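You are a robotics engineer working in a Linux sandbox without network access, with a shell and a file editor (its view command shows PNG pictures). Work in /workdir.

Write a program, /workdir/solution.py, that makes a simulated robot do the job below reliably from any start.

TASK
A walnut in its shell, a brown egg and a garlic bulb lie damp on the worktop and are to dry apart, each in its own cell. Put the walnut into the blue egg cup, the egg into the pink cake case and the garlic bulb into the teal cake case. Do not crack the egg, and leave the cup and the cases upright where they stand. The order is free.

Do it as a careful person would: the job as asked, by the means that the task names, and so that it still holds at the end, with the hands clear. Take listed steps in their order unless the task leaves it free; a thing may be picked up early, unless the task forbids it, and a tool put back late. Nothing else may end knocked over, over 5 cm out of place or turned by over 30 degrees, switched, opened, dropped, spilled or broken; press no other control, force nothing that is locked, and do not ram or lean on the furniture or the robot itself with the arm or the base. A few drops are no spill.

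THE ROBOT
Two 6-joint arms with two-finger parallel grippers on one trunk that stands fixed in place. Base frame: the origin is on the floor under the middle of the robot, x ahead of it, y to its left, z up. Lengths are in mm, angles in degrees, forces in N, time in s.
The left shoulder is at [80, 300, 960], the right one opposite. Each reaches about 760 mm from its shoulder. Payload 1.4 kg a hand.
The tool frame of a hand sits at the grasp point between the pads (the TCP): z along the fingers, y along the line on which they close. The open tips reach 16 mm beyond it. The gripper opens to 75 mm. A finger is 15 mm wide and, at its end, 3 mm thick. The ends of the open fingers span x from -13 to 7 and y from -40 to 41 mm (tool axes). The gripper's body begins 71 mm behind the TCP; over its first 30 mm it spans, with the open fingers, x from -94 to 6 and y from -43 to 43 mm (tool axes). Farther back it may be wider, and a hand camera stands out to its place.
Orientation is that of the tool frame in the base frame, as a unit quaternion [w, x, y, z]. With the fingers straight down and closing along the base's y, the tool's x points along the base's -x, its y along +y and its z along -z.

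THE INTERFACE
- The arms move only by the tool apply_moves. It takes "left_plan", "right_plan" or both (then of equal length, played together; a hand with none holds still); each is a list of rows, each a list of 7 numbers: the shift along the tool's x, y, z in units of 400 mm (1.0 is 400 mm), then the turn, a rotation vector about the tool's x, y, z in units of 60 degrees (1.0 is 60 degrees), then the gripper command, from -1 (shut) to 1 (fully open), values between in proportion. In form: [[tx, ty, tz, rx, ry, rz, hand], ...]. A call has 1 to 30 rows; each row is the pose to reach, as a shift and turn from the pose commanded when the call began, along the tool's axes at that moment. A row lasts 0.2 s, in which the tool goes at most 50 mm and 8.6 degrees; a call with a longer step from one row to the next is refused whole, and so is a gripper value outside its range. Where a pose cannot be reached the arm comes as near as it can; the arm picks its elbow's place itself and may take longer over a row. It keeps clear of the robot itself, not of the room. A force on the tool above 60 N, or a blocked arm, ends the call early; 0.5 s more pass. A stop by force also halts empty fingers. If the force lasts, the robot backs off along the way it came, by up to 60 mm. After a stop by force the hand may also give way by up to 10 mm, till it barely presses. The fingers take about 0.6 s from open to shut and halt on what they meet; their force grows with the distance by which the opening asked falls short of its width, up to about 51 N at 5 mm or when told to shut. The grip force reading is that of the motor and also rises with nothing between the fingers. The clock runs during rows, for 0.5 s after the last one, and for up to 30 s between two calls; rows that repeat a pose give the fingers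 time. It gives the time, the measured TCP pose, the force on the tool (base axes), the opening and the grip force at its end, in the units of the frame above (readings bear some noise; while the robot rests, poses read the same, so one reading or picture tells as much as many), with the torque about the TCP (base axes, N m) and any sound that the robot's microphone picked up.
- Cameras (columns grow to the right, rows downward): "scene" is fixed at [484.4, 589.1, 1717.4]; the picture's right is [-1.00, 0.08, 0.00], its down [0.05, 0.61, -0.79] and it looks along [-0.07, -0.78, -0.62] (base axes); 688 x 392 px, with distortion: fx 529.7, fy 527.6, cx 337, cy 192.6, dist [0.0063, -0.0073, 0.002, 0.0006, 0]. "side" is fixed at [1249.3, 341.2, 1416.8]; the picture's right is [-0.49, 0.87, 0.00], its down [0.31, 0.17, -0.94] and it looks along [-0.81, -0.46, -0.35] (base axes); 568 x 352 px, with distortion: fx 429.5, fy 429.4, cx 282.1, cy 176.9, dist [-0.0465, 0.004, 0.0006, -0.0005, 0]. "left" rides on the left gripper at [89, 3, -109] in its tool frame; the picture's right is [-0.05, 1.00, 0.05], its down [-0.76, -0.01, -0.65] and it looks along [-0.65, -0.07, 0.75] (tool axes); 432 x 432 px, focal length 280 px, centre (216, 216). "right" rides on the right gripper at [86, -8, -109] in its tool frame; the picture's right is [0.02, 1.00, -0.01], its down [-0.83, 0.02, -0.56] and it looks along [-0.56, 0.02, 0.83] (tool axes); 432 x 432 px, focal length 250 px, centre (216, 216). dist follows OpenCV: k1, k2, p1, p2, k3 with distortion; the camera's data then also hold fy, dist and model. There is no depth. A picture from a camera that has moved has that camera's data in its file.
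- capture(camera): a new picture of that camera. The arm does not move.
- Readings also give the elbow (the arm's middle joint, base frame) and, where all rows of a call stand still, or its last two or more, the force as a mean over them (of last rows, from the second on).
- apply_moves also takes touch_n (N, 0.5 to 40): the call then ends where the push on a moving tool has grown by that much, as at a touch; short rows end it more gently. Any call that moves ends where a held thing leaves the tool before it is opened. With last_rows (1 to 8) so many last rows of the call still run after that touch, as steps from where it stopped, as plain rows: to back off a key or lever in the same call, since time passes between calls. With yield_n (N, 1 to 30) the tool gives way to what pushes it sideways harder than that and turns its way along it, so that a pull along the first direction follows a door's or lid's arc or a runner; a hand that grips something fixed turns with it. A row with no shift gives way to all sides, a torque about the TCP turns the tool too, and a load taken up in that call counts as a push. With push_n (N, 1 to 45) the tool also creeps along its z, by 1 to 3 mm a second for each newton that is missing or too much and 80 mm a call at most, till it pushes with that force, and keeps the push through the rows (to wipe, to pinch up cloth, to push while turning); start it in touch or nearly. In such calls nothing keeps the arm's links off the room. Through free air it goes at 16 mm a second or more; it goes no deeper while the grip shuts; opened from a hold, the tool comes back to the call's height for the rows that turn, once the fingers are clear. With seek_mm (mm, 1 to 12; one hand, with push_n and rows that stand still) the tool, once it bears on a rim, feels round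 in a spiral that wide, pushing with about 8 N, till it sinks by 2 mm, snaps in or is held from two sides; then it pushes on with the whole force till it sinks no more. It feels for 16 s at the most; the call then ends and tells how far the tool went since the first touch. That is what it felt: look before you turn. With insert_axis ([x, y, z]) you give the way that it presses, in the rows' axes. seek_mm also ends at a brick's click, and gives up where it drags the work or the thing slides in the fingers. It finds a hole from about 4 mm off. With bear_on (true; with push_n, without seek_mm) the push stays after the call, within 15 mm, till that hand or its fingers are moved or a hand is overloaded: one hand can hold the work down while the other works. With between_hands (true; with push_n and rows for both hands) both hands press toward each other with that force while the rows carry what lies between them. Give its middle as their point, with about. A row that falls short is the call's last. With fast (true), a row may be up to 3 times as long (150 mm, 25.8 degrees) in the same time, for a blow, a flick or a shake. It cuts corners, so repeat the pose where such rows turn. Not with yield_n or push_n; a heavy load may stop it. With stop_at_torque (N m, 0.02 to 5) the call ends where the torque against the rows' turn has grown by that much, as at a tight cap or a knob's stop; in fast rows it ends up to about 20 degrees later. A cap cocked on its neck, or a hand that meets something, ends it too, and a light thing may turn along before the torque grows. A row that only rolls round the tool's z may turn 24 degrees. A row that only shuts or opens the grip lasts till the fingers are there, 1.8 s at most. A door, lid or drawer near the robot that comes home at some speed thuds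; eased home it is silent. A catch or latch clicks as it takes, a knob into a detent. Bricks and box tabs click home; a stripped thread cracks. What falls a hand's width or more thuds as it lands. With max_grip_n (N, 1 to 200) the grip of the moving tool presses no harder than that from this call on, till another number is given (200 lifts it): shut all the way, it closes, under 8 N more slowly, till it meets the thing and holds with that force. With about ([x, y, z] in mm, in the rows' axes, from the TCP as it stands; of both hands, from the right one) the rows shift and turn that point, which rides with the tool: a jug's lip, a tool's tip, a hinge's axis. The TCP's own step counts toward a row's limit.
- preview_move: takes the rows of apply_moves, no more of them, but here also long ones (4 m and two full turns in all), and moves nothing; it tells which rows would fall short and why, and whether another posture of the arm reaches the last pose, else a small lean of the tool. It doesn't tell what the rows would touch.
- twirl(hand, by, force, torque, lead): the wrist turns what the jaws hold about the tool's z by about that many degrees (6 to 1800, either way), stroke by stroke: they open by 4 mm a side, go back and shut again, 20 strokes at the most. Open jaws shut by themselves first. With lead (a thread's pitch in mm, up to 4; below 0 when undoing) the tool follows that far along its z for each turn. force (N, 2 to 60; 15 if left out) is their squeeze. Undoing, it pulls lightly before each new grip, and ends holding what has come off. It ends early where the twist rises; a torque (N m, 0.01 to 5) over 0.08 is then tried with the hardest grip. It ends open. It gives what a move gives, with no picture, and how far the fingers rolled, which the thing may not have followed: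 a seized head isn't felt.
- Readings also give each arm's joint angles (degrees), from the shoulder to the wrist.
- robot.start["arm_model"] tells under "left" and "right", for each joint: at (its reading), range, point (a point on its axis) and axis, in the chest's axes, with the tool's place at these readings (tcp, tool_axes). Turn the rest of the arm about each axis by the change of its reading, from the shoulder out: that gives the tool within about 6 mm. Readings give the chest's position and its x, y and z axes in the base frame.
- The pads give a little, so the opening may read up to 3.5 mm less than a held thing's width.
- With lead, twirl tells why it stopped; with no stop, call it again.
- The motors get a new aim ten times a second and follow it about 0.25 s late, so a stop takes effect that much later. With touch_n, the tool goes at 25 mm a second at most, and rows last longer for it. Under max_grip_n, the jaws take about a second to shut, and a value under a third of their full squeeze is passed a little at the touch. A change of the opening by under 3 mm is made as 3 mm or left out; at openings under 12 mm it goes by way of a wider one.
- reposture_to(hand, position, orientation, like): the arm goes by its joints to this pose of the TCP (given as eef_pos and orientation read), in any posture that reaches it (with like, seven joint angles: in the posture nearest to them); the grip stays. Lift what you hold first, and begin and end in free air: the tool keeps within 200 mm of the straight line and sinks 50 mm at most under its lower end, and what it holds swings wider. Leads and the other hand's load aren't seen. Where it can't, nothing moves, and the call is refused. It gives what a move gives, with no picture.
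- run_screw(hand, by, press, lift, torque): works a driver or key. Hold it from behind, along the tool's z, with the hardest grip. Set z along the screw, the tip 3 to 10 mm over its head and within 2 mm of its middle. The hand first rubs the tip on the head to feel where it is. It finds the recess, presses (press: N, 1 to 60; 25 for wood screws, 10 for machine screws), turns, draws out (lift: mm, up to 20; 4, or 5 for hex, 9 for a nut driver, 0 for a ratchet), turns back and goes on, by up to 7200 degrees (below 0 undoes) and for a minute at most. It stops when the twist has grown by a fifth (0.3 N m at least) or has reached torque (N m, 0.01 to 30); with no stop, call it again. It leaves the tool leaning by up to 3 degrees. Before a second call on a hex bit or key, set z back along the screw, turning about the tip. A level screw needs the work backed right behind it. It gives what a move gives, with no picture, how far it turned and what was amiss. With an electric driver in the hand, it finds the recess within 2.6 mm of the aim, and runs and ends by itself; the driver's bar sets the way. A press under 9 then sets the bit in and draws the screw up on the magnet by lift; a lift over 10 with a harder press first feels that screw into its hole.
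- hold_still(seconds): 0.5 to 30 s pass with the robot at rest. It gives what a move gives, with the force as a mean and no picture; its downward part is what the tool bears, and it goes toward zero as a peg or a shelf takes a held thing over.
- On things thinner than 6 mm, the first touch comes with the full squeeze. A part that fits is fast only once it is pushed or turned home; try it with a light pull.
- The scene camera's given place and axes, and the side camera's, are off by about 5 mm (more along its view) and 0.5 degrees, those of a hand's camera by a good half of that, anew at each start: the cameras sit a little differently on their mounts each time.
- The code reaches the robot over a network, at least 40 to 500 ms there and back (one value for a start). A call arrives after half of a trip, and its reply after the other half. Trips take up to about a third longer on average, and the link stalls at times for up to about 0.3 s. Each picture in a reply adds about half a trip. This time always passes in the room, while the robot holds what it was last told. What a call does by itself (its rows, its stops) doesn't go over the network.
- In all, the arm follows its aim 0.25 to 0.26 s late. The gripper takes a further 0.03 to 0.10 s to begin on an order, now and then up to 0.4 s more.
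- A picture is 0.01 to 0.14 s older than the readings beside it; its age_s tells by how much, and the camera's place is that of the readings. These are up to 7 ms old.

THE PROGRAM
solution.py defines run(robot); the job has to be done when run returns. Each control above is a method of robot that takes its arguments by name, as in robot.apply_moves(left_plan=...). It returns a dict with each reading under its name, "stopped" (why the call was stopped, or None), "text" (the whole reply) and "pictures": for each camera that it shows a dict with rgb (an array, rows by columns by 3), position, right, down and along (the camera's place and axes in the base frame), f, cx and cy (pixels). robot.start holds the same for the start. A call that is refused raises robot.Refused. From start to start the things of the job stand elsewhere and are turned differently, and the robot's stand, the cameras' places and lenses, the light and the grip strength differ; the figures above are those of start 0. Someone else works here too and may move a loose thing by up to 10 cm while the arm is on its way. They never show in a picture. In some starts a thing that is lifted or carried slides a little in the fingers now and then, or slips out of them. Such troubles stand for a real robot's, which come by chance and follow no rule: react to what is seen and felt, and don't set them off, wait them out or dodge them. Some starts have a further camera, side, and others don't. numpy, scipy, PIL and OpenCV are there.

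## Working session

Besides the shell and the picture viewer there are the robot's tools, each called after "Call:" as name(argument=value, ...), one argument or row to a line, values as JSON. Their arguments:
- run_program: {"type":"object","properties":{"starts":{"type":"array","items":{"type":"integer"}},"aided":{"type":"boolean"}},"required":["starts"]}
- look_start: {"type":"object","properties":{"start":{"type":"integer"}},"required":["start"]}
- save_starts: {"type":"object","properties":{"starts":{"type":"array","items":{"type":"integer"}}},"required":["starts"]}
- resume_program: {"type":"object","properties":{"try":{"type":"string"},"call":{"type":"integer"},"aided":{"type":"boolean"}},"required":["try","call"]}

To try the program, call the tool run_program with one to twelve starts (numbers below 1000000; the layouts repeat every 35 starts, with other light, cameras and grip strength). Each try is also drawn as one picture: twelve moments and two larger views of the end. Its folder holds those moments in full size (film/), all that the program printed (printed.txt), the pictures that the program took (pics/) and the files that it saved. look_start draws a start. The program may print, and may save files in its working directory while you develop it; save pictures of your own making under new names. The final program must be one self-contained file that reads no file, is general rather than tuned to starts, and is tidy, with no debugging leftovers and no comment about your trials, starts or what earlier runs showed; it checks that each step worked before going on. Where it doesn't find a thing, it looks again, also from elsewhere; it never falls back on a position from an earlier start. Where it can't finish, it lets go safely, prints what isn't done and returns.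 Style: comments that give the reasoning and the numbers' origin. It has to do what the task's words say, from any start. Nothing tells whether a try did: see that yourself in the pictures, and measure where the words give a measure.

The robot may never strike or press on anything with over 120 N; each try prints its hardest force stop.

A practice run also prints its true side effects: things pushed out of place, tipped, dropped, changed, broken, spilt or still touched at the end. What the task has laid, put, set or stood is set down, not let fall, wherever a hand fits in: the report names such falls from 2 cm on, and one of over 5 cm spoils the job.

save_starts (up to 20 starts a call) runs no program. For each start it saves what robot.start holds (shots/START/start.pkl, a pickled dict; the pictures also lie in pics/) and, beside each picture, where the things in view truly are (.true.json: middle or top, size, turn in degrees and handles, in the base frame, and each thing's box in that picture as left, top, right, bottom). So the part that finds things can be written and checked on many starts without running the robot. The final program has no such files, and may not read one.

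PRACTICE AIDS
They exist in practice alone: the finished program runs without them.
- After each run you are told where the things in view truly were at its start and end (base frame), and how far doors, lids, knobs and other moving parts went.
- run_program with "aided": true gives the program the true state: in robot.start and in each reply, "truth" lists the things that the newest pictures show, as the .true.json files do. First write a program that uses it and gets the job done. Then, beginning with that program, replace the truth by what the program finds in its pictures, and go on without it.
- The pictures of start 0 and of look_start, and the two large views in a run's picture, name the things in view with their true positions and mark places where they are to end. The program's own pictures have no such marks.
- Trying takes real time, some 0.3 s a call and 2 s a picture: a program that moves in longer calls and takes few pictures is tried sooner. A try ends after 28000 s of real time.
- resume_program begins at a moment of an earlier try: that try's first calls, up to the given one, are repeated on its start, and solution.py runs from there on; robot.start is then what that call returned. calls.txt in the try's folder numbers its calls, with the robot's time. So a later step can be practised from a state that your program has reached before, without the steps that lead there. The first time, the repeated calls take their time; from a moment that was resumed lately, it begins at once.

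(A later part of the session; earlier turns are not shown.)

```bash
cd /workdir && cat src/20* src/30* src/35* src/40*
```

```text
# -------------------------------------------------------- the arm's geometry

# Links as robot.start["arm_model"] gives them. The last two joint axes cross
# at WRIST (tool frame), so the inverse kinematics has a closed form.
SHOULDER_OUT, UPPER_ARM, FOREARM, FOREARM_BEND, WRIST_LINK = 20.0, 264.0, 252.25, 13.76, 74.0
WRIST = np.array([-44.0, 0.0, -166.3])
PIVOT = {"left": np.array([60.0, 300.0, 960.0]), "right": np.array([60.0, -300.0, 960.0])}
# Swing, shoulder, elbow (from straight on), wrist pitch, wrist yaw, roll.
JOINT_LOW = np.array([-148.0, -88.0, FOREARM_BEND + 4, -88.0, -88.0, -118.0])
JOINT_HIGH = np.array([148.0, 118.0, 175.0, 88.0, 88.0, 118.0])
LEAST_BEND = 6.0  # a straighter elbow gains under 1 mm, and its angle goes wild
TRAVEL_BEND = 16.0  # 5 mm short of full stretch, where a turning wrist cannot flip the elbow
OPEN = 75.0


def attitude(azimuth, tilt, roll):
    """Tool axes: fingers tilted from straight down toward an azimuth, then rolled."""
    angles = np.stack(np.broadcast_arrays(azimuth, 180.0 - np.asarray(tilt), roll), -1)
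    return Rotation.from_euler("ZYZ", angles, degrees=True).as_matrix()


def forward(hand, joints):
    """TCP places and tool axes for rows of joint angles."""
    swing, shoulder, elbow, pitch, yaw, roll = np.atleast_2d(joints).T
    lean = shoulder + elbow + pitch
    links = np.radians([shoulder, shoulder + elbow - FOREARM_BEND, lean])
    lengths = np.array([UPPER_ARM, FOREARM, WRIST_LINK])
    plane = turn(swing[:, None] * UP)
    in_plane = np.stack([SHOULDER_OUT + lengths @ np.sin(links), 0 * swing, lengths @ np.cos(links)], -1)
    axes = plane @ Rotation.from_euler("YXZ", np.c_[lean, yaw, roll], degrees=True).as_matrix()
    return PIVOT[hand] + np.einsum("nij,nj->ni", plane, in_plane) - axes @ WRIST, axes


def inverse(hand, places, axes, least_bend=0.0):
    """Joint angles for rows of poses, and by how many mm the arm is too short."""
    axes = np.reshape(axes, (-1, 3, 3))
    wrist = places + axes @ WRIST - PIVOT[hand]
    swing = np.degrees(np.arctan2(wrist[:, 1], wrist[:, 0]))
    m = turn(-swing[:, None] * UP) @ axes
    lean = np.arctan2(m[:, 0, 2], m[:, 2, 2]) % (2 * np.pi)
    yaw, roll = -np.arcsin(np.clip(m[:, 1, 2], -1, 1)), np.arctan2(m[:, 1, 0], m[:, 1, 1])
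    out = np.hypot(wrist[:, 0], wrist[:, 1]) - SHOULDER_OUT - WRIST_LINK * np.sin(lean)
    up = wrist[:, 2] - WRIST_LINK * np.cos(lean)
    cos = (out ** 2 + up ** 2 - UPPER_ARM ** 2 - FOREARM ** 2) / (2 * UPPER_ARM * FOREARM)
    bend = np.maximum(np.arccos(np.clip(cos, -1, 1)), np.radians(least_bend))
    span = FOREARM * np.sin(bend), UPPER_ARM + FOREARM * np.cos(bend)
    shoulder = np.arctan2(out, up) - np.arctan2(*span)
    elbow = bend + np.radians(FOREARM_BEND)
    joints = np.c_[swing, np.degrees([shoulder, elbow, lean - shoulder - elbow, yaw, roll]).T]
    return joints, np.hypot(out, up) - np.hypot(*span)


# A finger is a wedge: (z, least x, greatest x, thickness) of its sections in
# the tool frame, from the data sheet and its outline in the hand camera.
FINGER = np.array([(16, -5, 7, 3.5), (0, -16, 7, 4.5), (-16, -27, 7, 6.5),
                   (-38, -43, 8, 16.0), (-62, -60, 9, 25.0)])
PAD_CORNER = (7, 0, 16)  # the one that comes nearest to the worktop


def finger_corners(side, opening):
    """Corners of the sections of one finger (side -1 or 1): sections x 4 x 3."""
    return np.array([[(x, side * (opening / 2 + t), z) for x in (low, high) for t in (0, thickness)]
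                     for z, low, high, thickness in FINGER])


# ------------------------------------------------------------------ pictures

class View:
    """One picture with its camera's pose and lens."""

    def __init__(self, camera, picture):
        self.camera = camera
        self.origin = np.array(picture["position"], float)
        rows = [picture["right"], picture["down"], picture["along"]]
        self.axes = Rotation.from_matrix(np.transpose(rows)).as_matrix()
        # The given centre counts from the picture's corner, array indices
        # from the first pixel's middle: half a pixel apart.
        self.lens = np.array([[picture["f"], 0, picture["cx"] - 0.5],
                              [0, picture.get("fy", picture["f"]), picture["cy"] - 0.5], [0, 0, 1]])
        self.distortion = np.array(picture.get("dist", np.zeros(5)), float)
        self.rgb = cv2.GaussianBlur(np.asarray(picture["rgb"], np.float32), (0, 0), 0.8)
        # The added 8 grey levels keep the grain of dark parts from reading as colour.
        red, green, blue = np.moveaxis(np.log(self.rgb + 8), -1, 0)
        colour = np.dstack([red - green, green - blue, (red + green + blue) / 3])
        # The brighter half of a picture of this white kitchen is its white point.
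        some = colour.reshape(-1, 3)[::7]
        self.colour = colour - np.median(some[some[:, 2] >= np.median(some[:, 2])], axis=0)
        self.hidden = np.zeros(self.rgb.shape[:2], np.uint8)

    def project(self, points):
        """Pixels of base-frame points; far outside for those not before the lens."""
        local = (points - self.origin) @ self.axes
        x, y = np.moveaxis(local[..., :2] / np.maximum(local[..., 2:], 1e-3), -1, 0)
        k1, k2, p1, p2, k3 = self.distortion[:5]
        behind = (local[..., 2] < 5) | (x * x + y * y > 6)
        x, y = np.where(behind, 0, x), np.where(behind, 0, y)
        r2 = x * x + y * y
        radial = 1 + r2 * (k1 + r2 * (k2 + r2 * k3))
        bent = np.stack([x * radial + 2 * p1 * x * y + p2 * (r2 + 2 * x * x),
                         y * radial + p1 * (r2 + 2 * y * y) + 2 * p2 * x * y], -1)
        return np.where(behind[..., None], -1e4, bent * np.diag(self.lens)[:2] + self.lens[:2, 2])

    def rays(self, pixels):
        """Unit rays, in the camera's axes, through pixels."""
        flat = cv2.undistortPoints(np.reshape(pixels, (-1, 1, 2)).astype(float), self.lens, self.distortion)
        return unit(np.c_[flat[:, 0], np.ones(len(flat))])

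    def shows(self, pixels):
        """Which pixels are in the picture and not behind the own gripper."""
        height, width = self.hidden.shape
        u, v = np.moveaxis(np.rint(pixels).astype(int), -1, 0)
        inside = (u > 0) & (u < width - 1) & (v > 0) & (v < height - 1)
        return inside & (self.hidden[np.clip(v, 0, height - 1), np.clip(u, 0, width - 1)] == 0)

    def hide(self, points, grow=2):
        """Mark the convex outline of the points as showing nothing behind it."""
        pixels = self.project(np.reshape(points, (-1, 3)))
        pixels = pixels[pixels[:, 0] > -1e3]
        if len(pixels) > 2:
            hull = cv2.convexHull(np.rint(pixels).astype(np.int32))
            cv2.fillConvexPoly(self.hidden, hull, 1)
            cv2.polylines(self.hidden, [hull], True, 1, 2 * grow)

    def around(self, middle, reach):
        """Places across the line of sight, up to reach mm from middle."""
        sight = unit(middle - self.origin)
        across = unit(np.cross(sight, UP))
        return middle + disc(reach, 2.0) @ [across, np.cross(sight, across), sight]

    def rim(self, name, middles, count, oval=(0.0, 0.0, 0.0)):
        """Offsets from the thing's middle to a rough outline that faces the camera."""
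        sight = unit(middles - self.origin)
        across = unit(np.cross(sight, UP))
        angles = np.linspace(0, 2 * np.pi, count, endpoint=False)[:, None]
        spokes = across[..., None, :] * np.cos(angles) + np.cross(sight, across)[..., None, :] * np.sin(angles)
        return spokes * extent(name, spokes, oval)[..., None]


def sample(image, pixels):
    at = [pixels[..., 1], pixels[..., 0]]
    return np.stack([ndimage.map_coordinates(image[..., k], at, order=1, mode="nearest") for k in range(3)], -1)


def chroma(colour):
    return np.hypot(colour[..., 0], colour[..., 1])


def hue_error(colour, hue):
    return np.abs((np.degrees(np.arctan2(colour[..., 1], colour[..., 0])) - hue + 180) % 360 - 180)


def warmth(colour):
    """Yellowness; garlic has 0.05 to 0.15 more of it than the worktop beside it."""
    return 0.5 * colour[..., 0] + colour[..., 1]


def pale(colour):
    """Neither coloured nor as dark as the gripper: worktop, wall or garlic."""
    return (chroma(colour) < 0.3) & (colour[..., 2] > -1.15)


def has_colour(name, colour):
    if name == "garlic":
        return pale(colour)
    hue, tolerance, least = COLOURS[name]
    # The gripper and deep shadows are dully brown too, so a dark brown has to be a strong one.
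    darkest = np.where((name in CIRCLES) | (chroma(colour) > 0.45), -2.4, -1.8)
    return (hue_error(colour, hue) < tolerance) & (chroma(colour) > least) & (colour[..., 2] > darkest)


def match(view, name, middles):
    """Score, up to about 1, for the thing being at each of the places.

    Along 12 spokes its colour has to show inside the outline and end outside
    it, so size tells the egg from the walnut and both from woodwork.
    """
    middles = np.atleast_2d(middles)
    rings = np.array([0.3, 0.68, 1.4])[:, None, None, None]
    pixels = view.project(middles[:, None] + rings * view.rim(name, middles, 12))
    colour, shown = sample(view.colour, pixels), view.shows(pixels)

    def mean(values, where):
        return (values * where).sum((0, 2)) / np.maximum(where.sum((0, 2)), 1)

    inner = np.stack([mean(colour[:2, ..., k], shown[:2]) for k in range(3)], -1)
    if name == "garlic":
        around = shown[2:] & pale(colour[2:])
        step = np.clip((warmth(colour[:2]) - warmth(colour[2:])) / 0.05, -1, 4)
        step = np.where(pale(colour[:2]), np.tanh(1.3 * step), -1)
        score = mean(step, around & shown[:2]) * np.minimum(1, (around & shown[:2]).sum((0, 2)) / 14)
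        outer = np.stack([mean(colour[2:, ..., k], around) for k in range(3)], -1)
        score -= np.clip((hue_error(inner - outer, 62) - 20) / 40, 0, 1)
    else:
        own = has_colour(name, colour)
        score = mean(own[:2], shown[:2]) - mean(own[2:], shown[2:])
        score -= 0.15 * np.minimum(hue_error(inner, COLOURS[name][0]) / COLOURS[name][1], 2) ** 2
        score -= 0.15 * mean(~pale(colour[2:]), shown[2:])
    return score * np.clip(shown[:2].mean((0, 2)) * 2, 0, 1) * (0.9 + 0.1 * shown[:2].mean((0, 2)))


def search(view, name, middles, handicap=0.0):
    """The middle of the best scoring cluster among these places, and its score."""
    pixels = view.project(middles)
    colour = sample(view.colour, pixels)
    likely = view.shows(pixels) & has_colour(name, colour)
    if not likely.any():
        return None, 0.0
    scores = match(view, name, middles[likely]) - np.broadcast_to(handicap, len(middles))[likely]
    middles, top = middles[likely], np.argmax(scores)
    near = (scores > scores[top] - 0.06) & (length(middles - middles[top]) < 20)
    return middles[near].mean(0), scores[top]


def match_filled(view, thing, feet):
    """Score, up to 1, for the thing lying in its cell, and that upright at each of the feet.

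    The thing's colour has to fill the middle of the cell's mouth, and the
    cell's colour has to run round the near half of the rim.
    """
    radius, top = CIRCLES[JOBS[thing]][-1]
    near = unit((view.origin - feet.mean(0)) * [1, 1, 0])
    rim = turn(np.linspace(-80, 80, 9)[:, None] * UP) @ near * (radius - 3) + (top - 4) * UP
    shares = []
    for name, points in (thing, disc(7, 3.0) + top * UP), (JOBS[thing], rim):
        pixels = view.project(feet[:, None] + points)
        shown = view.shows(pixels)
        right = shown & has_colour(name, sample(view.colour, pixels))
        shares.append(right.sum(1) / np.maximum(shown.sum(1), 0.6 * len(points)))
    return np.minimum(*shares)


def outline(view, name, middle, oval):
    """Normals (camera axes) of the planes through the lens that graze the thing.

    The edge is sought on spokes. Only the stretches against a plain
    background count, so a partly covered thing is still measured rightly.
    """
    centre = view.project(middle)
    # Seen from under 20 degrees, a case's rim ends in sharp corners that must not be smoothed away.
    pointed = CIRCLES.get(name) == CASE and unit(view.origin - middle)[2] < 0.35
    spokes = view.project(middle + view.rim(name, middle, 144 if pointed else 72, oval)) - centre
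    if length(spokes).max() > 150 or length(spokes).min() < 3:
        return np.empty((0, 3))
    way = unit(spokes)[:, None]
    shares = np.linspace(0.45 if name in CIRCLES else 0.65, 1.4, 100)
    pixels = centre + shares[:, None] * spokes[:, None]
    gap = 2.0 if length(spokes).mean() < 15 else 3.0
    inner, outer = sample(view.colour, pixels - gap * way), sample(view.colour, pixels + gap * way)
    slope = np.linalg.norm(sample(view.rgb, pixels + 0.7 * way) - sample(view.rgb, pixels - 0.7 * way), axis=-1)
    before, after = sample(view.colour, pixels - 1.2 * way), sample(view.colour, pixels + 1.2 * way)
    if name == "garlic":
        fall = warmth(before - after)
        strength = pale(inner) * np.where(pale(outer), 500 * fall + 0.2 * slope * (fall > 0), slope)
        strength = ndimage.gaussian_filter1d(strength, 0.8, axis=0, mode="wrap")
    else:
        ends = ~has_colour(name, outer) | (chroma(outer) < 0.6 * chroma(inner))
        strength = slope + 200 * (chroma(before) - chroma(after))
        strength *= ndimage.uniform_filter1d(1.0 * (has_colour(name, inner) & ends), 3, axis=1)
    spoke, found = np.arange(len(spokes)), strength.argmax(1)
    usual = ndimage.median_filter(found, 5, mode="wrap")
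    found = np.where(np.abs(shares[found] - shares[usual]) > (0.15 if pointed else 0.06), usual, found)
    edge = pixels[spoke, found]
    good = (strength.max(1) > 6) & pale(outer[spoke, found])
    good &= view.shows(edge + gap * way[:, 0]) & view.shows(edge)
    rays = view.rays(edge)
    sight = view.rays(centre)[0]
    flat = rays / (rays @ sight)[:, None] - sight
    first = unit(flat[0])
    angles = np.linspace(0, 2 * np.pi, 24, endpoint=False)[:, None]
    directions = first * np.cos(angles) + np.cross(sight, first) * np.sin(angles)
    reach = np.where(good, directions @ flat.T, -np.inf)
    # An outermost point at the end of a visible stretch is no true tangent.
    true = (good & np.roll(good, 1) & np.roll(good, -1))[reach.argmax(1)]
    true &= good[(directions @ unit(flat).T).argmax(1)] & (reach.max(1) >= (directions @ flat.T).max(1) - 0.003)
    return unit(directions[true] - reach.max(1)[true, None] * sight)


# Edges of a finger as the hand camera sees them: lines (x, distance from the
# pad, z) along the outer ridge, across the tip and along the pad's far side.
FINGER_EDGES = np.array([((8, 19.0, -46), (7, 9.2, -21)), ((7, 6.0, -12), (6, 3.5, 8)),
                         ((4.5, 2.2, 15.5), (4.5, 0.8, 15.5)), ((-8, 0, 12), (-36, 0, -28))])


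def mount_error(view, place, axes, opening):
    """Where the hand camera truly sits (shift in tool axes), from the fingers' edges.

    None if too few edges stand out against the background.
    """
    rows, shifts = [], []
    for side in (-1, 1):
        lines = (FINGER_EDGES + [0, opening / 2, 0]) * [1, side, 1] @ axes.T + place
        points = np.concatenate([np.linspace(*line, 5) for line in lines])
        pixels = view.project(points)
        along = np.repeat(unit(view.project(lines[:, 1]) - view.project(lines[:, 0])), 5, axis=0)
        outward = side * along[:, ::-1] * [-1, 1]

        def brightening(at, span):
            return (sample(view.rgb, at + span * outward) - sample(view.rgb, at - span * outward)).mean(-1)

        # A mount error of 10 mm moves a finger by some 18 pixels.
        grid = np.mgrid[-18:19, -18:19].reshape(2, -1).T
        whole = grid[np.tanh(brightening(pixels + grid[:, None], 1.5) / 80).sum(1).argmax()]
        steps = np.arange(-4, 4.01, 0.2)
        profile = brightening(pixels + whole + steps[:, None, None] * outward, 0.7)
        peak = np.maximum(profile - 0.6 * profile.max(0), 0) + 1e-9
        clear = profile.max(0) > 15
        motion = np.stack([view.project(points - axis) - pixels for axis in axes.T], -1)
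        rows.append(np.einsum("ni,nij->nj", outward, motion)[clear])
        shifts.append((outward @ whole + steps @ peak / peak.sum(0))[clear])
        if clear.sum() < 16:
            return None
    rows, shifts = np.concatenate(rows), np.concatenate(shifts)
    weights = np.ones(len(shifts))
    for _ in range(8):
        error = np.linalg.solve(rows.T * weights @ rows + np.eye(3) / 25, rows.T * weights @ shifts)
        weights = 1 / (1 + (rows @ error - shifts) ** 2)
    return error if weights.mean() > 0.6 else None


# ------------------------------------------------------------------- the map

# Spreads of what is unknown. A fixed camera or an arm's foot is off by 5 mm,
# the former also by 0.5 degrees. The 2 to 6 degrees by which a hand is off are
# put down to its joints, mostly the wrist's: a part that stays, a part that
# drifts over 40 degrees of that joint's turn, and some play.
SHIFT_SPREAD = 5.0
FIXED_SPREAD = np.array([3.0, 3.0, 3.0, 0.7, 0.7, 0.7])
JOINT_SPREAD = np.array([0.6, 0.4, 0.4, 2.2, 1.4, 2.4])
JOINT_DRIFT = np.array([0.3, 0.2, 0.2, 0.25, 0.9, 0.3])
JOINT_PLAY = np.array([0.13, 0.07, 0.04, 0.06, 0.1, 0.06])
DRIFT_SPAN = 40.0
# As the elbow straightens past 42 degrees (97 % of the arm's length), the hand
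# strays from its reading by a further 0.3 mm a degree.
STRETCHED, STRETCH_SPREAD = 42.0, 0.32
# The search for the worktop begins 50 mm under the shoulders.
TABLE_GUESS, TABLE_SPREAD, SCALE_SPREAD = 910.0, 15.0, 0.025
BLUR_SPREAD = 0.0015  # radians, half a pixel: blur shifts all edges of a camera alike
# A thing counts as moved where that lowers the fit's sum of squares this much.
MOVE_EVIDENCE = 40.0


class Map:
    """The things' places and the cameras' errors, fitted together to all outlines.

    A shot is a camera pose as read: six joint angles for a hand camera, place
    and rotation vector for a fixed one. A stay is a thing from one move of it
    to the next, so pictures from before a move still tell the cameras' errors.
    """

    def __init__(self):
        self.mounts = {}
        self.cameras, self.shots = [], np.empty((0, 6))
        self.kinds, self.stays, self.outlines = [], {}, {}
        self.fit = {"table": np.zeros((1, 1)), "scale": np.zeros((len(NAMES), 1)),
                    "camera": np.zeros((len(CAMERAS), 7)), "stay": np.empty((0, 5)),
                    "error": np.empty((0, 6))}
        self.held, self.placed, self.refuted = None, set(), []

    @property
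    def table(self):
        return TABLE_GUESS + self.fit["table"][0, 0]

    def scale(self, name):
        return 1 + self.fit["scale"][NAMES.index(name), 0]

    def foot(self, name):
        return np.append(self.fit["stay"][self.stays[name], :2], self.table)

    def middle(self, name):
        return self.foot(name) + self.scale(name) * extent(name, UP, self.oval(name)) * UP

    def oval(self, name):
        oval = self.fit["stay"][self.stays[name], 2:] if name in self.stays else np.zeros(3)
        return np.append(oval[:2] / max(1.0, length(oval[:2])), oval[2])

    def width(self, name, directions):
        return 2 * self.scale(name) * extent(name, directions, self.oval(name))

    def sought(self):
        """The things that should stand on the worktop."""
        return [name for name in NAMES if name != self.held and name not in self.placed]

    def filled(self, cell):
        return any(JOBS[thing] == cell for thing in self.placed)

    def astray(self, places):
        """How far places lie beyond the known free worktop: 30 mm round where things have stood."""
        ways = turn(np.arange(0, 360, 15)[:, None] * UP)[:, :2, 0].T
        bounds = (self.fit["stay"][:, :2] @ ways).max(0, initial=-1e4) + 30
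        return np.maximum((places[:, :2] @ ways - bounds).max(1), 0)

    def begin_stay(self, name, place):
        self.stays[name] = len(self.kinds)
        self.kinds.append(NAMES.index(name))
        self.fit["stay"] = np.vstack([self.fit["stay"], [*place[:2], 0, 0, 0]])

    def shift(self, camera, shots, fit=None):
        """How far the camera is out of place as a whole at rows of shots."""
        steady, growing = (fit or self.fit)["camera"][CAMERAS.index(camera), 1:].reshape(2, 3)
        return steady + growing * lack(shots[..., 2:3], STRETCHED) * (camera in HANDS)

    def tool_poses(self, hand, joints):
        """Where the tool truly is at rows of joint readings."""
        places, axes = forward(hand, joints + self.error(hand, joints))
        return places + self.shift(hand, joints), axes

    def camera_poses(self, camera, shots):
        if camera not in HANDS:
            return shots[:, :3], turn(shots[:, 3:])
        places, axes = forward(camera, shots)
        return places + axes @ self.mounts[camera][0], axes @ self.mounts[camera][1]

    def likeness(self, camera, shots):
        """Covariances, 6 x given x stored, of these shots' errors with the stored ones'."""
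        same = np.array([other == camera for other in self.cameras])
        if camera not in HANDS:
            return FIXED_SPREAD[:, None, None] ** 2 * np.tile(same, (len(shots), 1))
        near = np.exp(-0.5 * ((shots.T[:, :, None] - self.shots.T[:, None]) / DRIFT_SPAN) ** 2)
        return (JOINT_SPREAD[:, None, None] ** 2 + JOINT_DRIFT[:, None, None] ** 2 * near) * same

    def error_stiffness(self):
        rows = [self.likeness(camera, shot[None]) for camera, shot in zip(self.cameras, self.shots)]
        return np.linalg.inv(np.concatenate(rows, axis=1) + JOINT_PLAY[:, None, None] ** 2 * np.eye(len(rows)))

    def error(self, camera, shots):
        """True minus read, as expected from the shots so far, with the play as it was at the last."""
        if camera not in self.cameras:
            return np.zeros_like(shots)
        pull = np.einsum("jmn,nj->jm", self.error_stiffness(), self.fit["error"])
        steady = np.einsum("jkm,jm->kj", self.likeness(camera, np.atleast_2d(shots)), pull)
        return steady.reshape(shots.shape) + JOINT_PLAY ** 2 * pull[:, self.last_shot(camera)]

    def last_shot(self, camera):
        return max(k for k, other in enumerate(self.cameras) if other == camera)

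    def misfit(self, fit, owners, normals):
        """By how many standard deviations each grazing plane misses its thing."""
        origins, axes = np.zeros((len(self.shots), 3)), np.zeros((len(self.shots), 3, 3))
        for camera in set(self.cameras):
            own = np.array(self.cameras) == camera
            origins[own], axes[own] = self.camera_poses(camera, (self.shots + fit["error"])[own])
            origins[own] += self.shift(camera, self.shots[own], fit)
        kind, shot = owners["scale"], owners["error"]
        (table,), (scale,), (blur, *_), (x, y, *oval), _ = (fit[key][owners[key]].T for key in fit)
        normals = np.einsum("nij,nj->ni", axes[shot], normals)
        feet = np.c_[x, y, TABLE_GUESS + table] - origins[shot]
        reach = np.choose(kind, [extent(n, normals, oval) + extent(n, UP, oval) * normals[:, 2] for n in NAMES])
        # An edge is good to about a pixel; the garlic is lumpy besides.
        spread = np.hypot(np.where(kind == NAMES.index("garlic"), 1.8, 0.5), 0.003 * length(feet))
        return ((normals * feet).sum(1) + (1 + scale) * reach + blur * length(feet)) / spread

    def solve(self):
        """Gauss-Newton with an ever narrower Cauchy loss; gives the remaining cost."""
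        shot, stay = np.repeat(list(self.outlines), [len(n) for n in self.outlines.values()], axis=0).T
        owners = {"table": 0 * shot, "scale": np.array(self.kinds)[stay], "stay": stay, "error": shot,
                  "camera": np.array([CAMERAS.index(camera) for camera in self.cameras])[shot]}
        data = owners, np.concatenate(list(self.outlines.values()))
        errors = np.einsum("jmn,jk->mjnk", self.error_stiffness(), np.eye(6)).reshape(self.shots.size, -1)
        cameras = np.array([BLUR_SPREAD, *[SHIFT_SPREAD] * 3, *[STRETCH_SPREAD] * 3] * len(CAMERAS))
        # Only the walnut can come to rest on its blunt end.
        stays = [(0, 0, 2, 2, 10 if NAMES[kind] == "walnut" else 1e6) for kind in self.kinds]
        prior = linalg.block_diag(TABLE_SPREAD ** -2, np.eye(len(NAMES)) / SCALE_SPREAD ** 2, np.diag(cameras ** -2),
                                  np.diag(np.ravel(stays)), errors)
        values = np.concatenate([part.ravel() for part in self.fit.values()])
        for width in (30.0, 8.0, 3.0, 1.0, 1.0, 1.0):
            misses, blocks = self.misfit(self.fit, *data), []
            for key, part in self.fit.items():
                block = np.zeros((len(misses), *part.shape))
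                for column, nudge in enumerate(1e-4 * np.eye(part.shape[1])):
                    nudged = self.misfit({**self.fit, key: part + nudge}, *data)
                    block[np.arange(len(misses)), owners[key], column] = (nudged - misses) / 1e-4
                blocks.append(block.reshape(len(misses), -1))
            slopes = np.hstack(blocks)
            weighted = slopes.T / (1 + (misses / width) ** 2)
            values -= np.linalg.solve(weighted @ slopes + prior + 1e-4 * np.eye(len(values)),
                                      weighted @ misses + prior @ values)
            parts = np.split(values.copy(), np.cumsum([part.size for part in self.fit.values()]))
            self.fit = {key: new.reshape(old.shape) for (key, old), new in zip(self.fit.items(), parts)}
        return np.log1p(self.misfit(self.fit, *data) ** 2).sum() + values @ prior @ values

    def find(self, view, name):
        """Where the picture shows the thing on the worktop, or None."""
        if name in self.stays:
            centre = self.middle(name)
            if view.shows(view.project(centre + 0.5 * view.rim(name, centre, 8))).sum() < 5:
                return None
            radius = 130  # as far as it may be moved, and the map's error
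        else:
            # The things lie together, within the arms' reach.
            feet = [self.foot(other) for other in self.stays] or [[400.0, 0.0, self.table]]
            centre, radius = np.mean(feet, axis=0) + half_height(name) * UP, 520 if self.stays else 1000
        spots = centre + disc(radius, 5.0)
        taken = [self.middle(other) for other in self.stays if other != name]
        for place in taken + [place for other, place in self.refuted if other == name]:
            spots = spots[length((spots - place)[:, :2]) > 36]
        if name in self.stays:
            # To a camera that skims the worktop, no place on it makes up for an error in height.
            spots = np.vstack([spots, view.around(centre, 14)])
        middle, score = search(view, name, spots, 0.15 * (length(spots - centre) / radius) ** 2)
        return search(view, name, view.around(middle, 8))[0] if score > 0.6 else None

    def shows_placed(self, view, thing):
        """Whether the picture shows the thing in its cell, within 20 mm of where that stood."""
        cell = JOBS[thing]
        return cell in self.stays and match_filled(view, thing, self.foot(cell) + disc(20, 2.0)).max() > 0.75

    def take_in(self, view, shot, names):
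        """Seek these things in the picture and refit; gives the names of those seen."""
        error = self.error(view.camera, shot)
        (origin,), (view.axes,) = self.camera_poses(view.camera, (shot + error)[None])
        view.origin = origin + self.shift(view.camera, shot)
        known = sorted(self.stays, key=lambda name: length(self.middle(name) - view.origin))
        seen, robot_mask = {}, view.hidden.copy()
        for name in known + [name for name in names if name not in self.stays]:
            middle = self.find(view, name) if name in names and not self.filled(name) else None
            if middle is not None:
                normals = outline(view, name, middle, self.oval(name))
                if len(normals) >= 9:
                    seen[name] = middle, normals
                    if name not in self.stays:
                        self.begin_stay(name, middle)
            if name in self.stays:
                middle = self.middle(name) if middle is None else middle
                view.hide(middle + view.rim(name, middle, 16, self.oval(name)), 1)
        view.hidden = robot_mask
        if not seen:
            return set()
        if view.camera in HANDS or view.camera not in self.cameras:
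            self.cameras.append(view.camera)
            self.shots = np.vstack([self.shots, shot])
            self.fit["error"] = np.vstack([self.fit["error"], error])

        def suppose(moved):
            trial = copy.deepcopy(self)
            for name, (middle, normals) in seen.items():
                if name in moved:
                    trial.begin_stay(name, middle)
                trial.outlines[self.last_shot(view.camera), trial.stays[name]] = normals
            return trial.solve() + MOVE_EVIDENCE * len(moved), moved, trial

        best = suppose([])
        surprise = {name: length(seen[name][0] - self.middle(name)) for name in seen}
        for name in sorted(seen, key=surprise.get, reverse=True):
            if surprise[name] > 4:
                best = min(best, suppose(best[1] + [name]), key=lambda guess: guess[0])
        self.__dict__.update(best[2].__dict__)
        return set(seen)
```

```bash
cd /workdir && cat src/50* src/60*
```

```text
# ------------------------------------------------------------------ planning

# Bounds of the azimuth (from straight outward), tilt and roll. Leaning outward
# keeps the hand's body on the robot's side, away from what stands at the wall.
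ATTITUDES = [(-60, 60), (5, 85), (-115, 115)]
READY = 55.0  # the open tips clear the egg's top from this far out
LIFT = 11.0  # things are carried low: an egg hardly survives a fall of 25 mm
RANDOM = np.random.default_rng(0)


class Setback(Exception):
    """A step did not work out; the message says what was seen or felt."""


def minimise(cost, bounds, start=None, rounds=1):
    """Random search of a box, then ever closer round the best choices; the best of some rounds."""
    low, high = np.transpose(bounds)
    found = []
    for _ in range(rounds):
        choices = RANDOM.uniform(low, high, (1500, len(low))) if start is None else start[None]
        for spread in np.geomspace(0.15 if start is None else 0.04, 0.003, 12):
            best = choices[np.argsort(cost(choices))[:8]]
            nudges = RANDOM.normal(size=(250, len(low))) * spread * (high - low)
            choices = np.vstack([best, np.clip(RANDOM.choice(best, len(nudges)) + nudges, low, high)])
        found.append(choices[np.argmin(cost(choices))])
    return found[np.argmin(cost(np.array(found)))]


def rotate(axes, vectors):
    return (axes @ vectors[..., None])[..., 0]


def slope(axes):
    """By how many degrees the pads lean from upright."""
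    return np.degrees(np.arcsin(np.abs(axes[..., 2, 1])))


def overhang(offset):
    """How far a point of the tool frame lies beyond the pads' lower corners."""
    return (offset - PAD_CORNER) @ unit(np.array([3, 0, 2]))


def way_out(axes):
    """Half up, half back along the fingers, and parallel to the pads."""
    return rotate(axes, unit((axes[..., 2, :] - UP) * [1, 0, 1]))


def way_up(axes):
    """The steepest way parallel to the pads, for one mm of height."""
    way = rotate(axes, axes[..., 2, :] * [1, 0, 1])
    return way / np.maximum(way[..., 2:], 0.1)


def hand_spheres(lens, lens_axes):
    """Spheres that cover a hand: centre in the tool frame, radius, side of the finger."""
    corners = finger_corners(1, 0)
    edges = [np.linspace(corners[k], corners[k + 1], count, endpoint=False).reshape(-1, 3)
             for k, count in enumerate((2, 2, 2, 1))]
    finger = [(np.concatenate(edges), 0), (np.linspace((-84, 13, -62), (-3, 13, -62), 5), 17.5)]
    parts = [(points * [1, side, 1], radius, side) for points, radius in finger for side in (-1, 1)]
    parts += [(np.linspace((x, -34, -78), (x, 34, -78), 4), 12, 0) for x in (-85, -3)]
    # The wrist, the camera's bracket, and the camera, a cube of about 23 mm.
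    parts += [(np.linspace((WRIST[0], 0, -105), WRIST, 3), 33, 0),
              (np.linspace((-5, 0, -115), lens, 5, endpoint=False), 9, 0),
              ([lens - 12 * lens_axes[:, 2]], 20, 0)]
    return np.array([(*point, radius, side) for points, radius, side in parts for point in points])


@dataclass
class Aim:
    """A hand pose tied to a thing: offset (tool frame) goes to shift from its foot."""
    name: str
    shift: np.ndarray
    axes: np.ndarray
    offset: np.ndarray
    choice: np.ndarray
    width: float = OPEN  # the opening at the pose itself
    play: float = 0.0  # what each finger stands wider on the way in

    @property
    def opening(self):
        return np.minimum(self.width + 2 * self.play, OPEN)

    def pose(self, world, up=0.0):
        return world.foot(self.name) + self.shift - rotate(self.axes, self.offset) + up * UP, self.axes

    def approach(self, world, out):
        """A pose on the way in, 3 mm higher than the opened lower finger needs."""
        hover = 3 + self.play * np.abs(self.axes[..., 2, 1])
        return self.pose(world)[0] + hover[..., None] * way_up(self.axes) + out * way_out(self.axes), self.axes


@dataclass
class Load:
    """A held thing: its middle in the tool frame, and the tool's axes when it was gripped."""
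    name: str
    offset: np.ndarray
    axes: np.ndarray
    oval: np.ndarray

    def spheres(self):
        """One sphere at each end, in the form of hand_spheres."""
        half_length, _, radius = HALF_AXES[self.name]
        heading = np.arctan2(self.oval[1], self.oval[0]) / 2
        end = (half_length - radius) * np.array([np.cos(heading), np.sin(heading), 0]) @ self.axes
        return [(*(self.offset + sign * end), radius, 0) for sign in (-1, 1)]


class Planner:
    """Chooses one arm's poses and paths. It reckons in true poses, not readings."""

    def __init__(self, world, hand):
        self.world, self.hand = world, hand

    def readings(self, places, axes, least_bend=LEAST_BEND):
        """The joint readings that give these poses, and how many mm the arm lacks."""
        joints, short = inverse(self.hand, places, axes, least_bend)
        for _ in range(3):
            true, short = inverse(self.hand, places - self.world.shift(self.hand, joints), axes, least_bend)
            joints = true - self.world.error(self.hand, joints)
        return joints, short

    def nearest(self, places, axes, least_bend=LEAST_BEND):
        return np.clip(self.readings(places, axes, least_bend)[0], JOINT_LOW, JOINT_HIGH)

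    def strain(self, places, axes):
        """By how many mm and degrees poses are out of range; 2 degrees are kept for friction."""
        joints, short = self.readings(places, axes)
        return short + (lack(joints, JOINT_LOW + 2) + lack(JOINT_HIGH - 2, joints)).sum(1)

    def spheres(self, places, axes, opening, load=None):
        places, axes = np.reshape(places, (-1, 3)), np.reshape(axes, (-1, 3, 3))
        spheres = np.vstack([hand_spheres(*self.world.mounts[self.hand]), *(load.spheres() if load else [])])
        local = spheres[:, :3] + np.multiply.outer(opening, spheres[:, 4:] * [0, 0.5, 0])
        points = places[:, None] + local @ axes.transpose(0, 2, 1)
        # The forearm lies above the line from the wrist to the shoulder.
        wrist = places + axes @ WRIST
        forearm = wrist[:, None] + np.array([[50], [100], [150]]) * unit(PIVOT[self.hand] - wrist)[:, None]
        return np.hstack([points, forearm]), np.append(spheres[:, 3], [33, 33, 33])

    def gaps(self, places, axes, opening, load=None, ignore=None):
        """The hand's least distances from the worktop and from the things on it.

        A cell counts as solid: fingers that open inside it wedge there.
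        """
        world = self.world
        points, radii = self.spheres(places, axes, opening, load)
        x, y, z = np.moveaxis(points - world.table * UP, -1, 0).astype(np.float32, order="C")
        nearest = np.full(z.shape, 1e3, np.float32)
        for name in set(world.stays) - {ignore}:
            size = CIRCLES[name][-1] if name in CIRCLES else (HALF_AXES[name][0], 2 * half_height(name))
            (radius, top), foot = np.float32(world.scale(name) * np.array(size)), np.float32(world.foot(name))
            # What lies in a cell stands up to 20 mm over its rim.
            side, above = np.sqrt((x - foot[0]) ** 2 + (y - foot[1]) ** 2) - radius, z - top - 20 * world.filled(name)
            gap = np.where((side > 0) & (above > 0), np.sqrt(side ** 2 + above ** 2), np.maximum(side, above))
            nearest = np.minimum(nearest, gap)
        return np.array([(z - radii).min(1), (nearest - radii).min(1)])

    def aim(self, name, shift, offset, choice):
        x, y, _ = (self.world.foot(name) + shift - PIVOT[self.hand]).T
        azimuth, tilt, roll = choice[..., :3].T
        return Aim(name, shift, attitude(np.degrees(np.arctan2(y, x)) + azimuth, tilt, roll), offset, choice)

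    def outward(self, name):
        return unit((self.world.foot(name) - PIVOT[self.hand]) * [1, 1, 0])

    def awkwardness(self, aim):
        """Costs: high for being out of range, small for a stretched elbow and an odd attitude."""
        pose = aim.pose(self.world)
        bend = self.readings(*pose)[0][:, 2] - FOREARM_BEND
        return (20 * self.strain(*pose) + self.strain(*aim.approach(self.world, READY)) + (lack(bend, 30) / 9) ** 2
                + (((aim.choice[:, :3] - [0, 32, 0]) / [30, 25, 70]) ** 2).sum(1))

    def look(self, name, margin, azimuth=0.0):
        """A steep view of the thing from 240 mm, with the hand margin mm clear of everything."""
        def aim_of(choice):
            return self.aim(name, half_height(name) * UP, choice[..., 3:], choice)

        def cost(choices):
            aim = aim_of(choices)
            sight = rotate(aim.axes, aim.offset - self.world.mounts[self.hand][0])
            return (self.awkwardness(aim) + lack(self.gaps(*aim.pose(self.world), OPEN).min(0), margin)
                    + ((choices[:, 0] - azimuth) / 10) ** 2 + lack(choices[:, 1], 28)
                    + ((length(sight) - 240) / 40) ** 2 + 8 * unit(sight)[:, 2])

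        return aim_of(minimise(cost, ATTITUDES + [(-10, 15), (0, 0), (80, 200)]))

    def room(self, aim):
        """The least gaps to the worktop and to the other things, at the aim and on the way in."""
        gaps = [self.gaps(*aim.approach(self.world, out), aim.opening, ignore=aim.name) for out in (0, 25, READY)]
        return np.min([*gaps, self.gaps(*aim.pose(self.world), aim.width, ignore=aim.name)], axis=0)

    def checked(self, aim):
        """Refuse an aim that is merely the least bad one."""
        if self.strain(*aim.pose(self.world)) > 8:
            raise Setback(f"the {aim.name} is beyond the {self.hand} arm's reach")
        if self.room(aim).min() < -2:
            raise Setback(f"there is no room for the hand at the {aim.name}")
        return aim

    def grasp(self, thing, earlier=None):
        """A grip across the thing's short axis.

        Far out the hand has to lie flat and roll to keep its camera off the
        worktop. The thing is then held by the pads' lower corners alone.
        """
        world = self.world

        def aim_of(choice):
            aim = self.aim(thing, world.middle(thing) - world.foot(thing), choice[..., 3:6], choice)
            aim.width, aim.play = world.width(thing, aim.axes[..., 1]), choice[..., 6]
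            return aim

        def cost(choices):
            aim = aim_of(choices)
            above, beside = self.room(aim)
            astray = length(aim.offset - GRIP_POINT[thing])
            return (self.awkwardness(aim) + 2 * lack(above, 3) + 60 * lack(above, 0)
                    + lack(beside, 16) + 3 * lack(beside, 9) + 20 * lack(beside, 2)
                    + (slope(aim.axes) / 14) ** 2 + 10 * aim.width / HALF_AXES[thing][1] + 50 / aim.play
                    + astray ** 2 - lack(4, astray) ** 2 + lack(PAD_CORNER[2], aim.offset[:, 2]) ** 2)

        bounds = ATTITUDES + [(-5, 9), (0, 0), (2, 20), (4, 11)]
        return self.checked(aim_of(minimise(cost, bounds, earlier and earlier.choice, rounds=6)))

    def release(self, load, cell, width, earlier=None):
        """The lowest pose over the cell's middle with the fingers 2.5 mm above its rim."""
        rim = 2 * half_height(cell) * self.world.scale(cell)

        def aim_of(choice):
            shift = choice[..., 3:4] * UP - (choice[..., 4:] + CREEP[load.name]) * self.outward(cell)
            aim = self.aim(cell, shift, load.offset, choice)
            # From between leaning pads the thing rolls off the lower one, by 5 mm at 30 degrees.
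            aim.shift = aim.shift - 12 * aim.axes[..., 2, 1:2] * aim.axes[..., 1] * [1, 1, 0]
            aim.width = width + LET_GO
            return aim

        def cost(choices):
            aim = aim_of(choices)
            height, short = choices[:, 3:].T
            points, radii = self.spheres(*aim.pose(self.world), aim.width)
            tips = points[:, radii == 0, 2].min(1) - self.world.table - rim
            gap = np.minimum(tips, self.gaps(*aim.pose(self.world), aim.width).min(0))
            return (self.awkwardness(aim) + 8 * lack(gap, 2.5) + lack(self.room(aim)[1], 14)
                    + lack(choices[:, 1], 28) + lack(34, choices[:, 1]) / 8 + (slope(aim.axes) / 26) ** 4
                    + height / 2 + (short / 2.5) ** 2)

        bounds = ATTITUDES + [(rim + 6, rim + 38), (0, 8)]
        return self.checked(aim_of(minimise(cost, bounds, earlier and earlier.choice)))

    def rest(self, load, middle, width):
        """A pose that sets the load down near middle, within easy reach and with room all round."""
        world, anchor = self.world, next(iter(self.world.stays))

        def aim_of(choice):
            aim = self.aim(anchor, (middle + choice[..., 3:] - world.foot(anchor)) * [1, 1, 0], load.offset, choice)
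            depth = world.scale(load.name) * extent(load.name, aim.axes[..., 2, :] @ load.axes.T, load.oval)
            aim.shift = aim.shift + (depth[..., None] + 1) * UP
            return aim

        def cost(choices):
            aim = aim_of(choices)
            spots = world.foot(anchor) + aim.shift
            above, beside = self.gaps(*aim.pose(world), width + LET_GO)
            return (self.awkwardness(aim) + 3 * lack(above, 2) + lack(beside, 45) / 2 + world.astray(spots)
                    + (slope(aim.axes) / 10) ** 2 + lack(570, length(spots - PIVOT[self.hand])) / 10
                    + length(choices[:, 3:]) / 25)

        return aim_of(minimise(cost, ATTITUDES + [(-220, 220), (-220, 220), (0, 0)]))

    def path(self, start, end, opening, load, margin):
        """Joint waypoints from one reading to another.

        The empty hand goes over what stands in its way; a load stays low and
        rather goes round.
        """
        line = np.linspace(start, end, 25)
        straight, axes = self.world.tool_poses(self.hand, line)
        aside = np.sin(np.linspace(0, np.pi, 25))[:, None] * unit(np.cross(straight[-1] - straight[0], UP))
        ends = self.gaps(straight[[0, -1]], axes[[0, -1]], opening, load)
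        margins = np.array([[LIFT if load else margin], [margin]])

        def track(detour):
            places = straight + detour * aside
            # A degree of turn moves the camera by 1.5 mm.
            steps = length(np.diff(places[:, :2], axis=0)) + 1.5 * length(line[1, 3:] - line[0, 3:])
            run = np.r_[0, np.cumsum(steps)]
            apart = np.abs(run - run[:, None])
            # The margins grow from what the two ends have.
            wanted = np.minimum((ends[..., None] - 0.5 + 0.4 * apart[[0, -1]]).min(1), margins)
            if load:
                places[1:-1, 2] = self.world.table + half_height(load.name)
            for _ in range(50):
                poses = self.world.tool_poses(self.hand, self.nearest(places, axes, TRAVEL_BEND))
                crowded = lack(self.gaps(*poses, opening, load), wanted).max(0)[1:-1]
                if not crowded.any():
                    break
                places[1:-1, 2] += np.where(crowded > 0, np.maximum(crowded, 2), 0)
            places[:, 2] = (places[:, 2] - 0.9 * apart).max(1)  # ramps instead of steps
            high = lack(self.world.table + 45, places[1:, 2])
            return steps @ (1 + high / 4 + self.world.astray(places[1:])), places

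        tracks = map(track, (0, 35, -35, 70, -70, 110, -110) if load else [0])
        return np.vstack([self.nearest(min(tracks, key=lambda found: found[0])[1], axes, TRAVEL_BEND), end])


# -------------------------------------------------------------------- moving

# Degrees by which the shoulder and the elbow stop short of their commands, and
# by which the shoulder sags; together they make up to 10 mm of height.
FRICTION, SAG = (0.7, 0.25), 0.16


class Arm:
    """Moves one arm, works its gripper and looks through its camera."""

    def __init__(self, robot, world, hand):
        self.robot, self.world, self.hand = robot, world, hand
        self.plan, self.overstretched = Planner(world, hand), False
        self.note(robot.start)
        self.command, self.home_swing = self.joints, self.joints[0]
        self.opening, self.load = OPEN, None
        view = View(hand, robot.start["pictures"][hand])
        (place,), (axes,) = forward(hand, self.joints)
        self.given_mount = world.mounts[hand] = (view.origin - place) @ axes, axes.T @ view.axes
        self.mount_errors = []

    def note(self, reply):
        axes = Rotation.from_quat(np.roll(reply[self.hand + "_orientation"], -1)).as_matrix()
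        self.joints = inverse(self.hand, np.array(reply[self.hand + "_eef_pos"]), axes)[0][0]
        self.width, self.elbow = reply[self.hand + "_gripper_width"], reply[self.hand + "_elbow"]
        self.angles = list(reply[self.hand + "_joint angles"])
        if abs(self.angles[3] - FOREARM_BEND) > LEAST_BEND:
            self.overstretched = self.angles[3] < FOREARM_BEND

    def pose(self):
        """Where the tool truly is, as far as the map can tell."""
        (place,), (axes,) = self.world.tool_poses(self.hand, self.joints)
        return place, axes

    def play(self, path, **options):
        """Command these joint angles, one set to a row."""
        for first in range(0, len(path), 30):
            part = path[first:first + 30]
            places, axes = forward(self.hand, np.vstack([self.command, part]))
            rows = np.c_[(places[1:] - places[0]) @ axes[0] / 400, turn_of(axes[0].T @ axes[1:]) / 60,
                         np.full(len(part), 2 * self.opening / OPEN - 1)]
            reply = self.robot.apply_moves(**{self.hand + "_plan": rows.tolist()}, **options)
            self.note(reply)
            self.command = self.joints
            if self.overstretched:
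                raise Setback(f"the {self.hand} elbow has gone through straight")
            if reply["stopped"] or "out of reach" in reply["text"]:
                raise Setback(reply["stopped"] or f"the {self.hand} arm fell short of its aim")
            self.command = part[-1]

    def anchor(self):
        """Rows are relative, so have the robot take up the very pose that they are reckoned from."""
        (place,), (axes,) = forward(self.hand, self.command)
        orientation = np.roll(Rotation.from_matrix(axes).as_quat(), 1)
        self.note(self.robot.reposture_to(hand=self.hand, position=place.tolist(),
                                          orientation=orientation.tolist(), like=self.angles))

    def rebend(self):
        """Bring back an elbow that has gone through straight, and so cannot draw the hand in.

        At full stretch it goes along with the wrist: a quick nod, well above the things, takes it over.
        """
        bends, tilts = np.array([(4, 84), (0, 84), (0, 76), (0, 68), (0, 60), (20, 60)]).T
        path = np.tile(self.joints, (len(bends), 1))
        path[:, 1], path[:, 2] = 62 - bends / 2, FOREARM_BEND + bends
        path[:, 3] = 180 - tilts - path[:, 1] - path[:, 2]
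        self.command = path[0]
        self.anchor()
        self.play(path[1:])

    def follow(self, waypoints, step):
        """Go through joint waypoints at up to step mm and 7 degrees a row."""
        corners = np.vstack([self.command, np.clip(waypoints, JOINT_LOW, JOINT_HIGH)])
        fine = np.vstack([corners[:1], *(np.linspace(a, b, 21)[1:] for a, b in zip(corners, corners[1:]))])
        places, axes = forward(self.hand, fine)
        turns = turn_of(axes[1:] @ axes[:-1].transpose(0, 2, 1))
        clock = np.r_[0, np.cumsum(np.maximum(length(np.diff(places, axis=0)) / step, length(turns) / 7))]
        ticks = np.linspace(0, clock[-1], int(clock[-1]) + 2)[1:]
        self.play(np.transpose([np.interp(ticks, clock, angles) for angles in fine.T]))

    def travel(self, pose, margin=14.0, stay_low=False):
        """Go to a pose clear of what stands in the way; with stay_low, only up to the last climb."""
        end = self.plan.nearest(*pose)[0]
        path = self.plan.path(self.joints, end, max(self.width, self.opening), self.load, margin)
        if stay_low:
            heights = forward(self.hand, path)[0][:, 2]
            path = path[:np.flatnonzero(heights < heights.min() + 5)[-1] + 1]
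        # The shoulder alone makes up for the height that friction and sag would cost.
        path[:, 1] += np.tanh(np.diff(path, axis=0, prepend=[self.joints])[:, 1:3] / 0.1) @ FRICTION - SAG
        self.follow(path, 22 if self.load else 35)

    def settle(self, pose, tolerance, slack=3.0):
        """Close in on a pose by the readings; gives the distance that is left.

        Friction leaves the tool up to 10 mm to either side of a command, so
        each step covers only 70 % of the way. Each joint that moves adds its
        scatter, so as few move as will do while the tool is within slack degrees.
        """
        place, axes = pose
        few = np.eye(6)[[0, 1, 3]]
        for count in range(10):
            end, allowed = self.plan.nearest(place, axes)[0], tolerance + 0.25 * count
            read, told, goal = forward(self.hand, [self.joints, self.command, end])[0]
            if read[2] > max(told[2] + 18, goal[2]):
                # So far above its command it bears on something, with some 5 N: press no harder.
                end = self.plan.nearest(place + (read[2] - goal[2]) * UP, axes)[0]
                goal = forward(self.hand, end)[0][0]
            levers = forward(self.hand, self.joints + few)[0] - read
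            angles = np.linalg.lstsq(levers.T, goal - read, rcond=None)[0]
            step = angles * (np.abs(angles) * length(levers) > allowed / 2) @ few
            askew = end - self.joints - step
            if max(abs(askew[1:4].sum()), *np.abs(askew[4:])) > slack + 0.1 * count:
                step = end - self.joints
            elif length(goal - read) < allowed:
                break
            # The shoulder sticks till its command leads it by its friction: take most of that up at once.
            way, lead = np.sign(step[1]), (self.command - self.joints)[1:3] @ [1, 0.5] + SAG
            self.follow([self.command + 0.7 * step + few[1] * way * lack(way * lead, 0.7 * FRICTION[0])], 14)
        return length(self.pose()[0] - place)

    def back_off(self, distance):
        """Draw the hand out parallel to its pads, so that they brush nothing."""
        place, axes = self.pose()
        if self.settle((place + distance * way_out(axes), axes), 8) > distance / 2:
            raise Setback(f"the {self.hand} hand did not come away")

    def mask(self, view):
        """Mark this arm, as links 45 mm in radius, in a fixed camera's picture."""
        place, axes = self.pose()
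        lens = place + axes @ self.given_mount[0]
        chain = np.array([PIVOT[self.hand], self.elbow, place + axes @ WRIST, place - 30 * axes[:, 2], lens])
        for link in zip(chain, chain[1:]):
            view.hide(np.array(link)[:, None] + 45 * np.vstack([np.eye(3), -np.eye(3)]))

    def set_fingers(self, opening, **options):
        self.opening = min(opening, OPEN)
        self.play([self.command], **options)

    def scoop(self, width):
        """Narrow the fingers of a rolled hand to width, with the lower tip kept on the worktop.

        A tip that rose would roll the thing away before the upper pad got there.
        So shoulder and wrist lean on it with about 3 N and get time to follow.
        """
        self.follow([self.joints + [0, 1.5, 0.4, 2.0, 0, 0]], 35)
        while self.opening > width:
            self.set_fingers(self.opening - 3.1, max_grip_n=LIGHT_GRIP)

    def lift(self):
        """By the shoulder alone: the quicker wrist would first drag the load along the worktop."""
        goal, command = self.pose()[0][2] + LIFT, self.joints - [0, FRICTION[0] + SAG, 0, 0, 0, 0]
        for _ in range(3):
            place, _ = self.pose()
            if place[2] < goal - 4:
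                command[1] -= np.degrees((goal - place[2]) / length(place - PIVOT[self.hand]))
                self.follow([command], 14)

    def let_go(self):
        """Open a little and draw out.

        Fingers that bear on a cell's wall would carry it off, so they close
        again by 3 mm first; if they were held up, they open anew higher up.
        """
        opening = self.width + LET_GO
        self.load = self.world.held = None
        for _ in range(3):
            self.set_fingers(opening)
            free = self.width > opening - 1.5
            self.set_fingers(max(self.width - 3.2, opening - LET_GO))
            if free:
                break
            place, axes = self.pose()
            self.settle((place + 6 * UP, axes), 2)
        self.back_off(50)

    def lay_down(self):
        """The last resort: lower the load on the spot until it bears, and let go."""
        place, axes = self.pose()
        place[2] = self.world.table + half_height(self.load.name) - axes[2] @ self.load.offset
        self.settle((place, axes), 2)
        self.let_go()

    def look(self):
        """Take a picture into the map; gives the names of the things that it shows."""
        world = self.world
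        view = View(self.hand, self.robot.capture(camera=self.hand)["pictures"][self.hand])
        lens, lens_axes = self.given_mount
        axes = view.axes @ lens_axes.T
        place = view.origin - axes @ lens
        self.joints = inverse(self.hand, place, axes)[0][0]
        error = mount_error(view, place, axes, self.width) if self.width > OPEN - 1 else None
        if error is not None:
            self.mount_errors.append(error)
            world.mounts[self.hand] = lens + np.median(self.mount_errors, axis=0), lens_axes
        view.origin = place + axes @ world.mounts[self.hand][0]
        view.hide(place + np.array([(x, y, -64) for x in (-94, 9) for y in (-70, 70)]) @ axes.T)
        view.hide(place + np.array([(9, y, z) for z in (-64, -110) for y in (-70, 70)]) @ axes.T)
        if self.load:
            self.find_load(view)
        for side in (-1, 1):
            sections = place + finger_corners(side, self.width) @ axes.T
            for k in range(len(sections) - 1):
                view.hide(sections[k:k + 2])
        self.view = view
        # Things farther than 380 mm are seen too flat to be of use.
        names = [name for name in world.sought() if name not in world.stays
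                 or length(world.middle(name) - view.origin) < 380]
        return world.take_in(view, self.joints, names)

    def find_load(self, view):
        """Refit where the held thing sits between the pads, and mask it in the picture."""
        load, (lens, lens_axes) = self.load, self.world.mounts[self.hand]
        # Seen as if the hand still stood as at the grip, the thing lies level.
        view.origin, view.axes = load.axes @ lens, load.axes @ lens_axes
        middle, score = search(view, load.name, view.around(load.axes @ load.offset, 16))
        normals = outline(view, load.name, middle, load.oval) @ view.axes.T if score > 0.3 else []
        if len(normals) >= 5:
            reach = self.world.scale(load.name) * extent(load.name, normals, load.oval)
            misses = normals @ (load.axes @ load.offset - view.origin) + reach
            slopes = normals @ load.axes * [1, 0, 1]
            # The outline tells the distance only weakly, and that of an uneven egg or bulb hardly at all.
            damping = (0.2 if load.name == "walnut" else 2.0) * np.eye(3)
            load.offset = load.offset - np.linalg.solve(slopes.T @ slopes + damping, slopes.T @ misses)
        middle = load.axes @ load.offset
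        view.hide(middle + 1.1 * view.rim(load.name, middle, 16, load.oval))
        (view.origin,), (view.axes,) = self.world.camera_poses(self.hand, self.joints[None])
```

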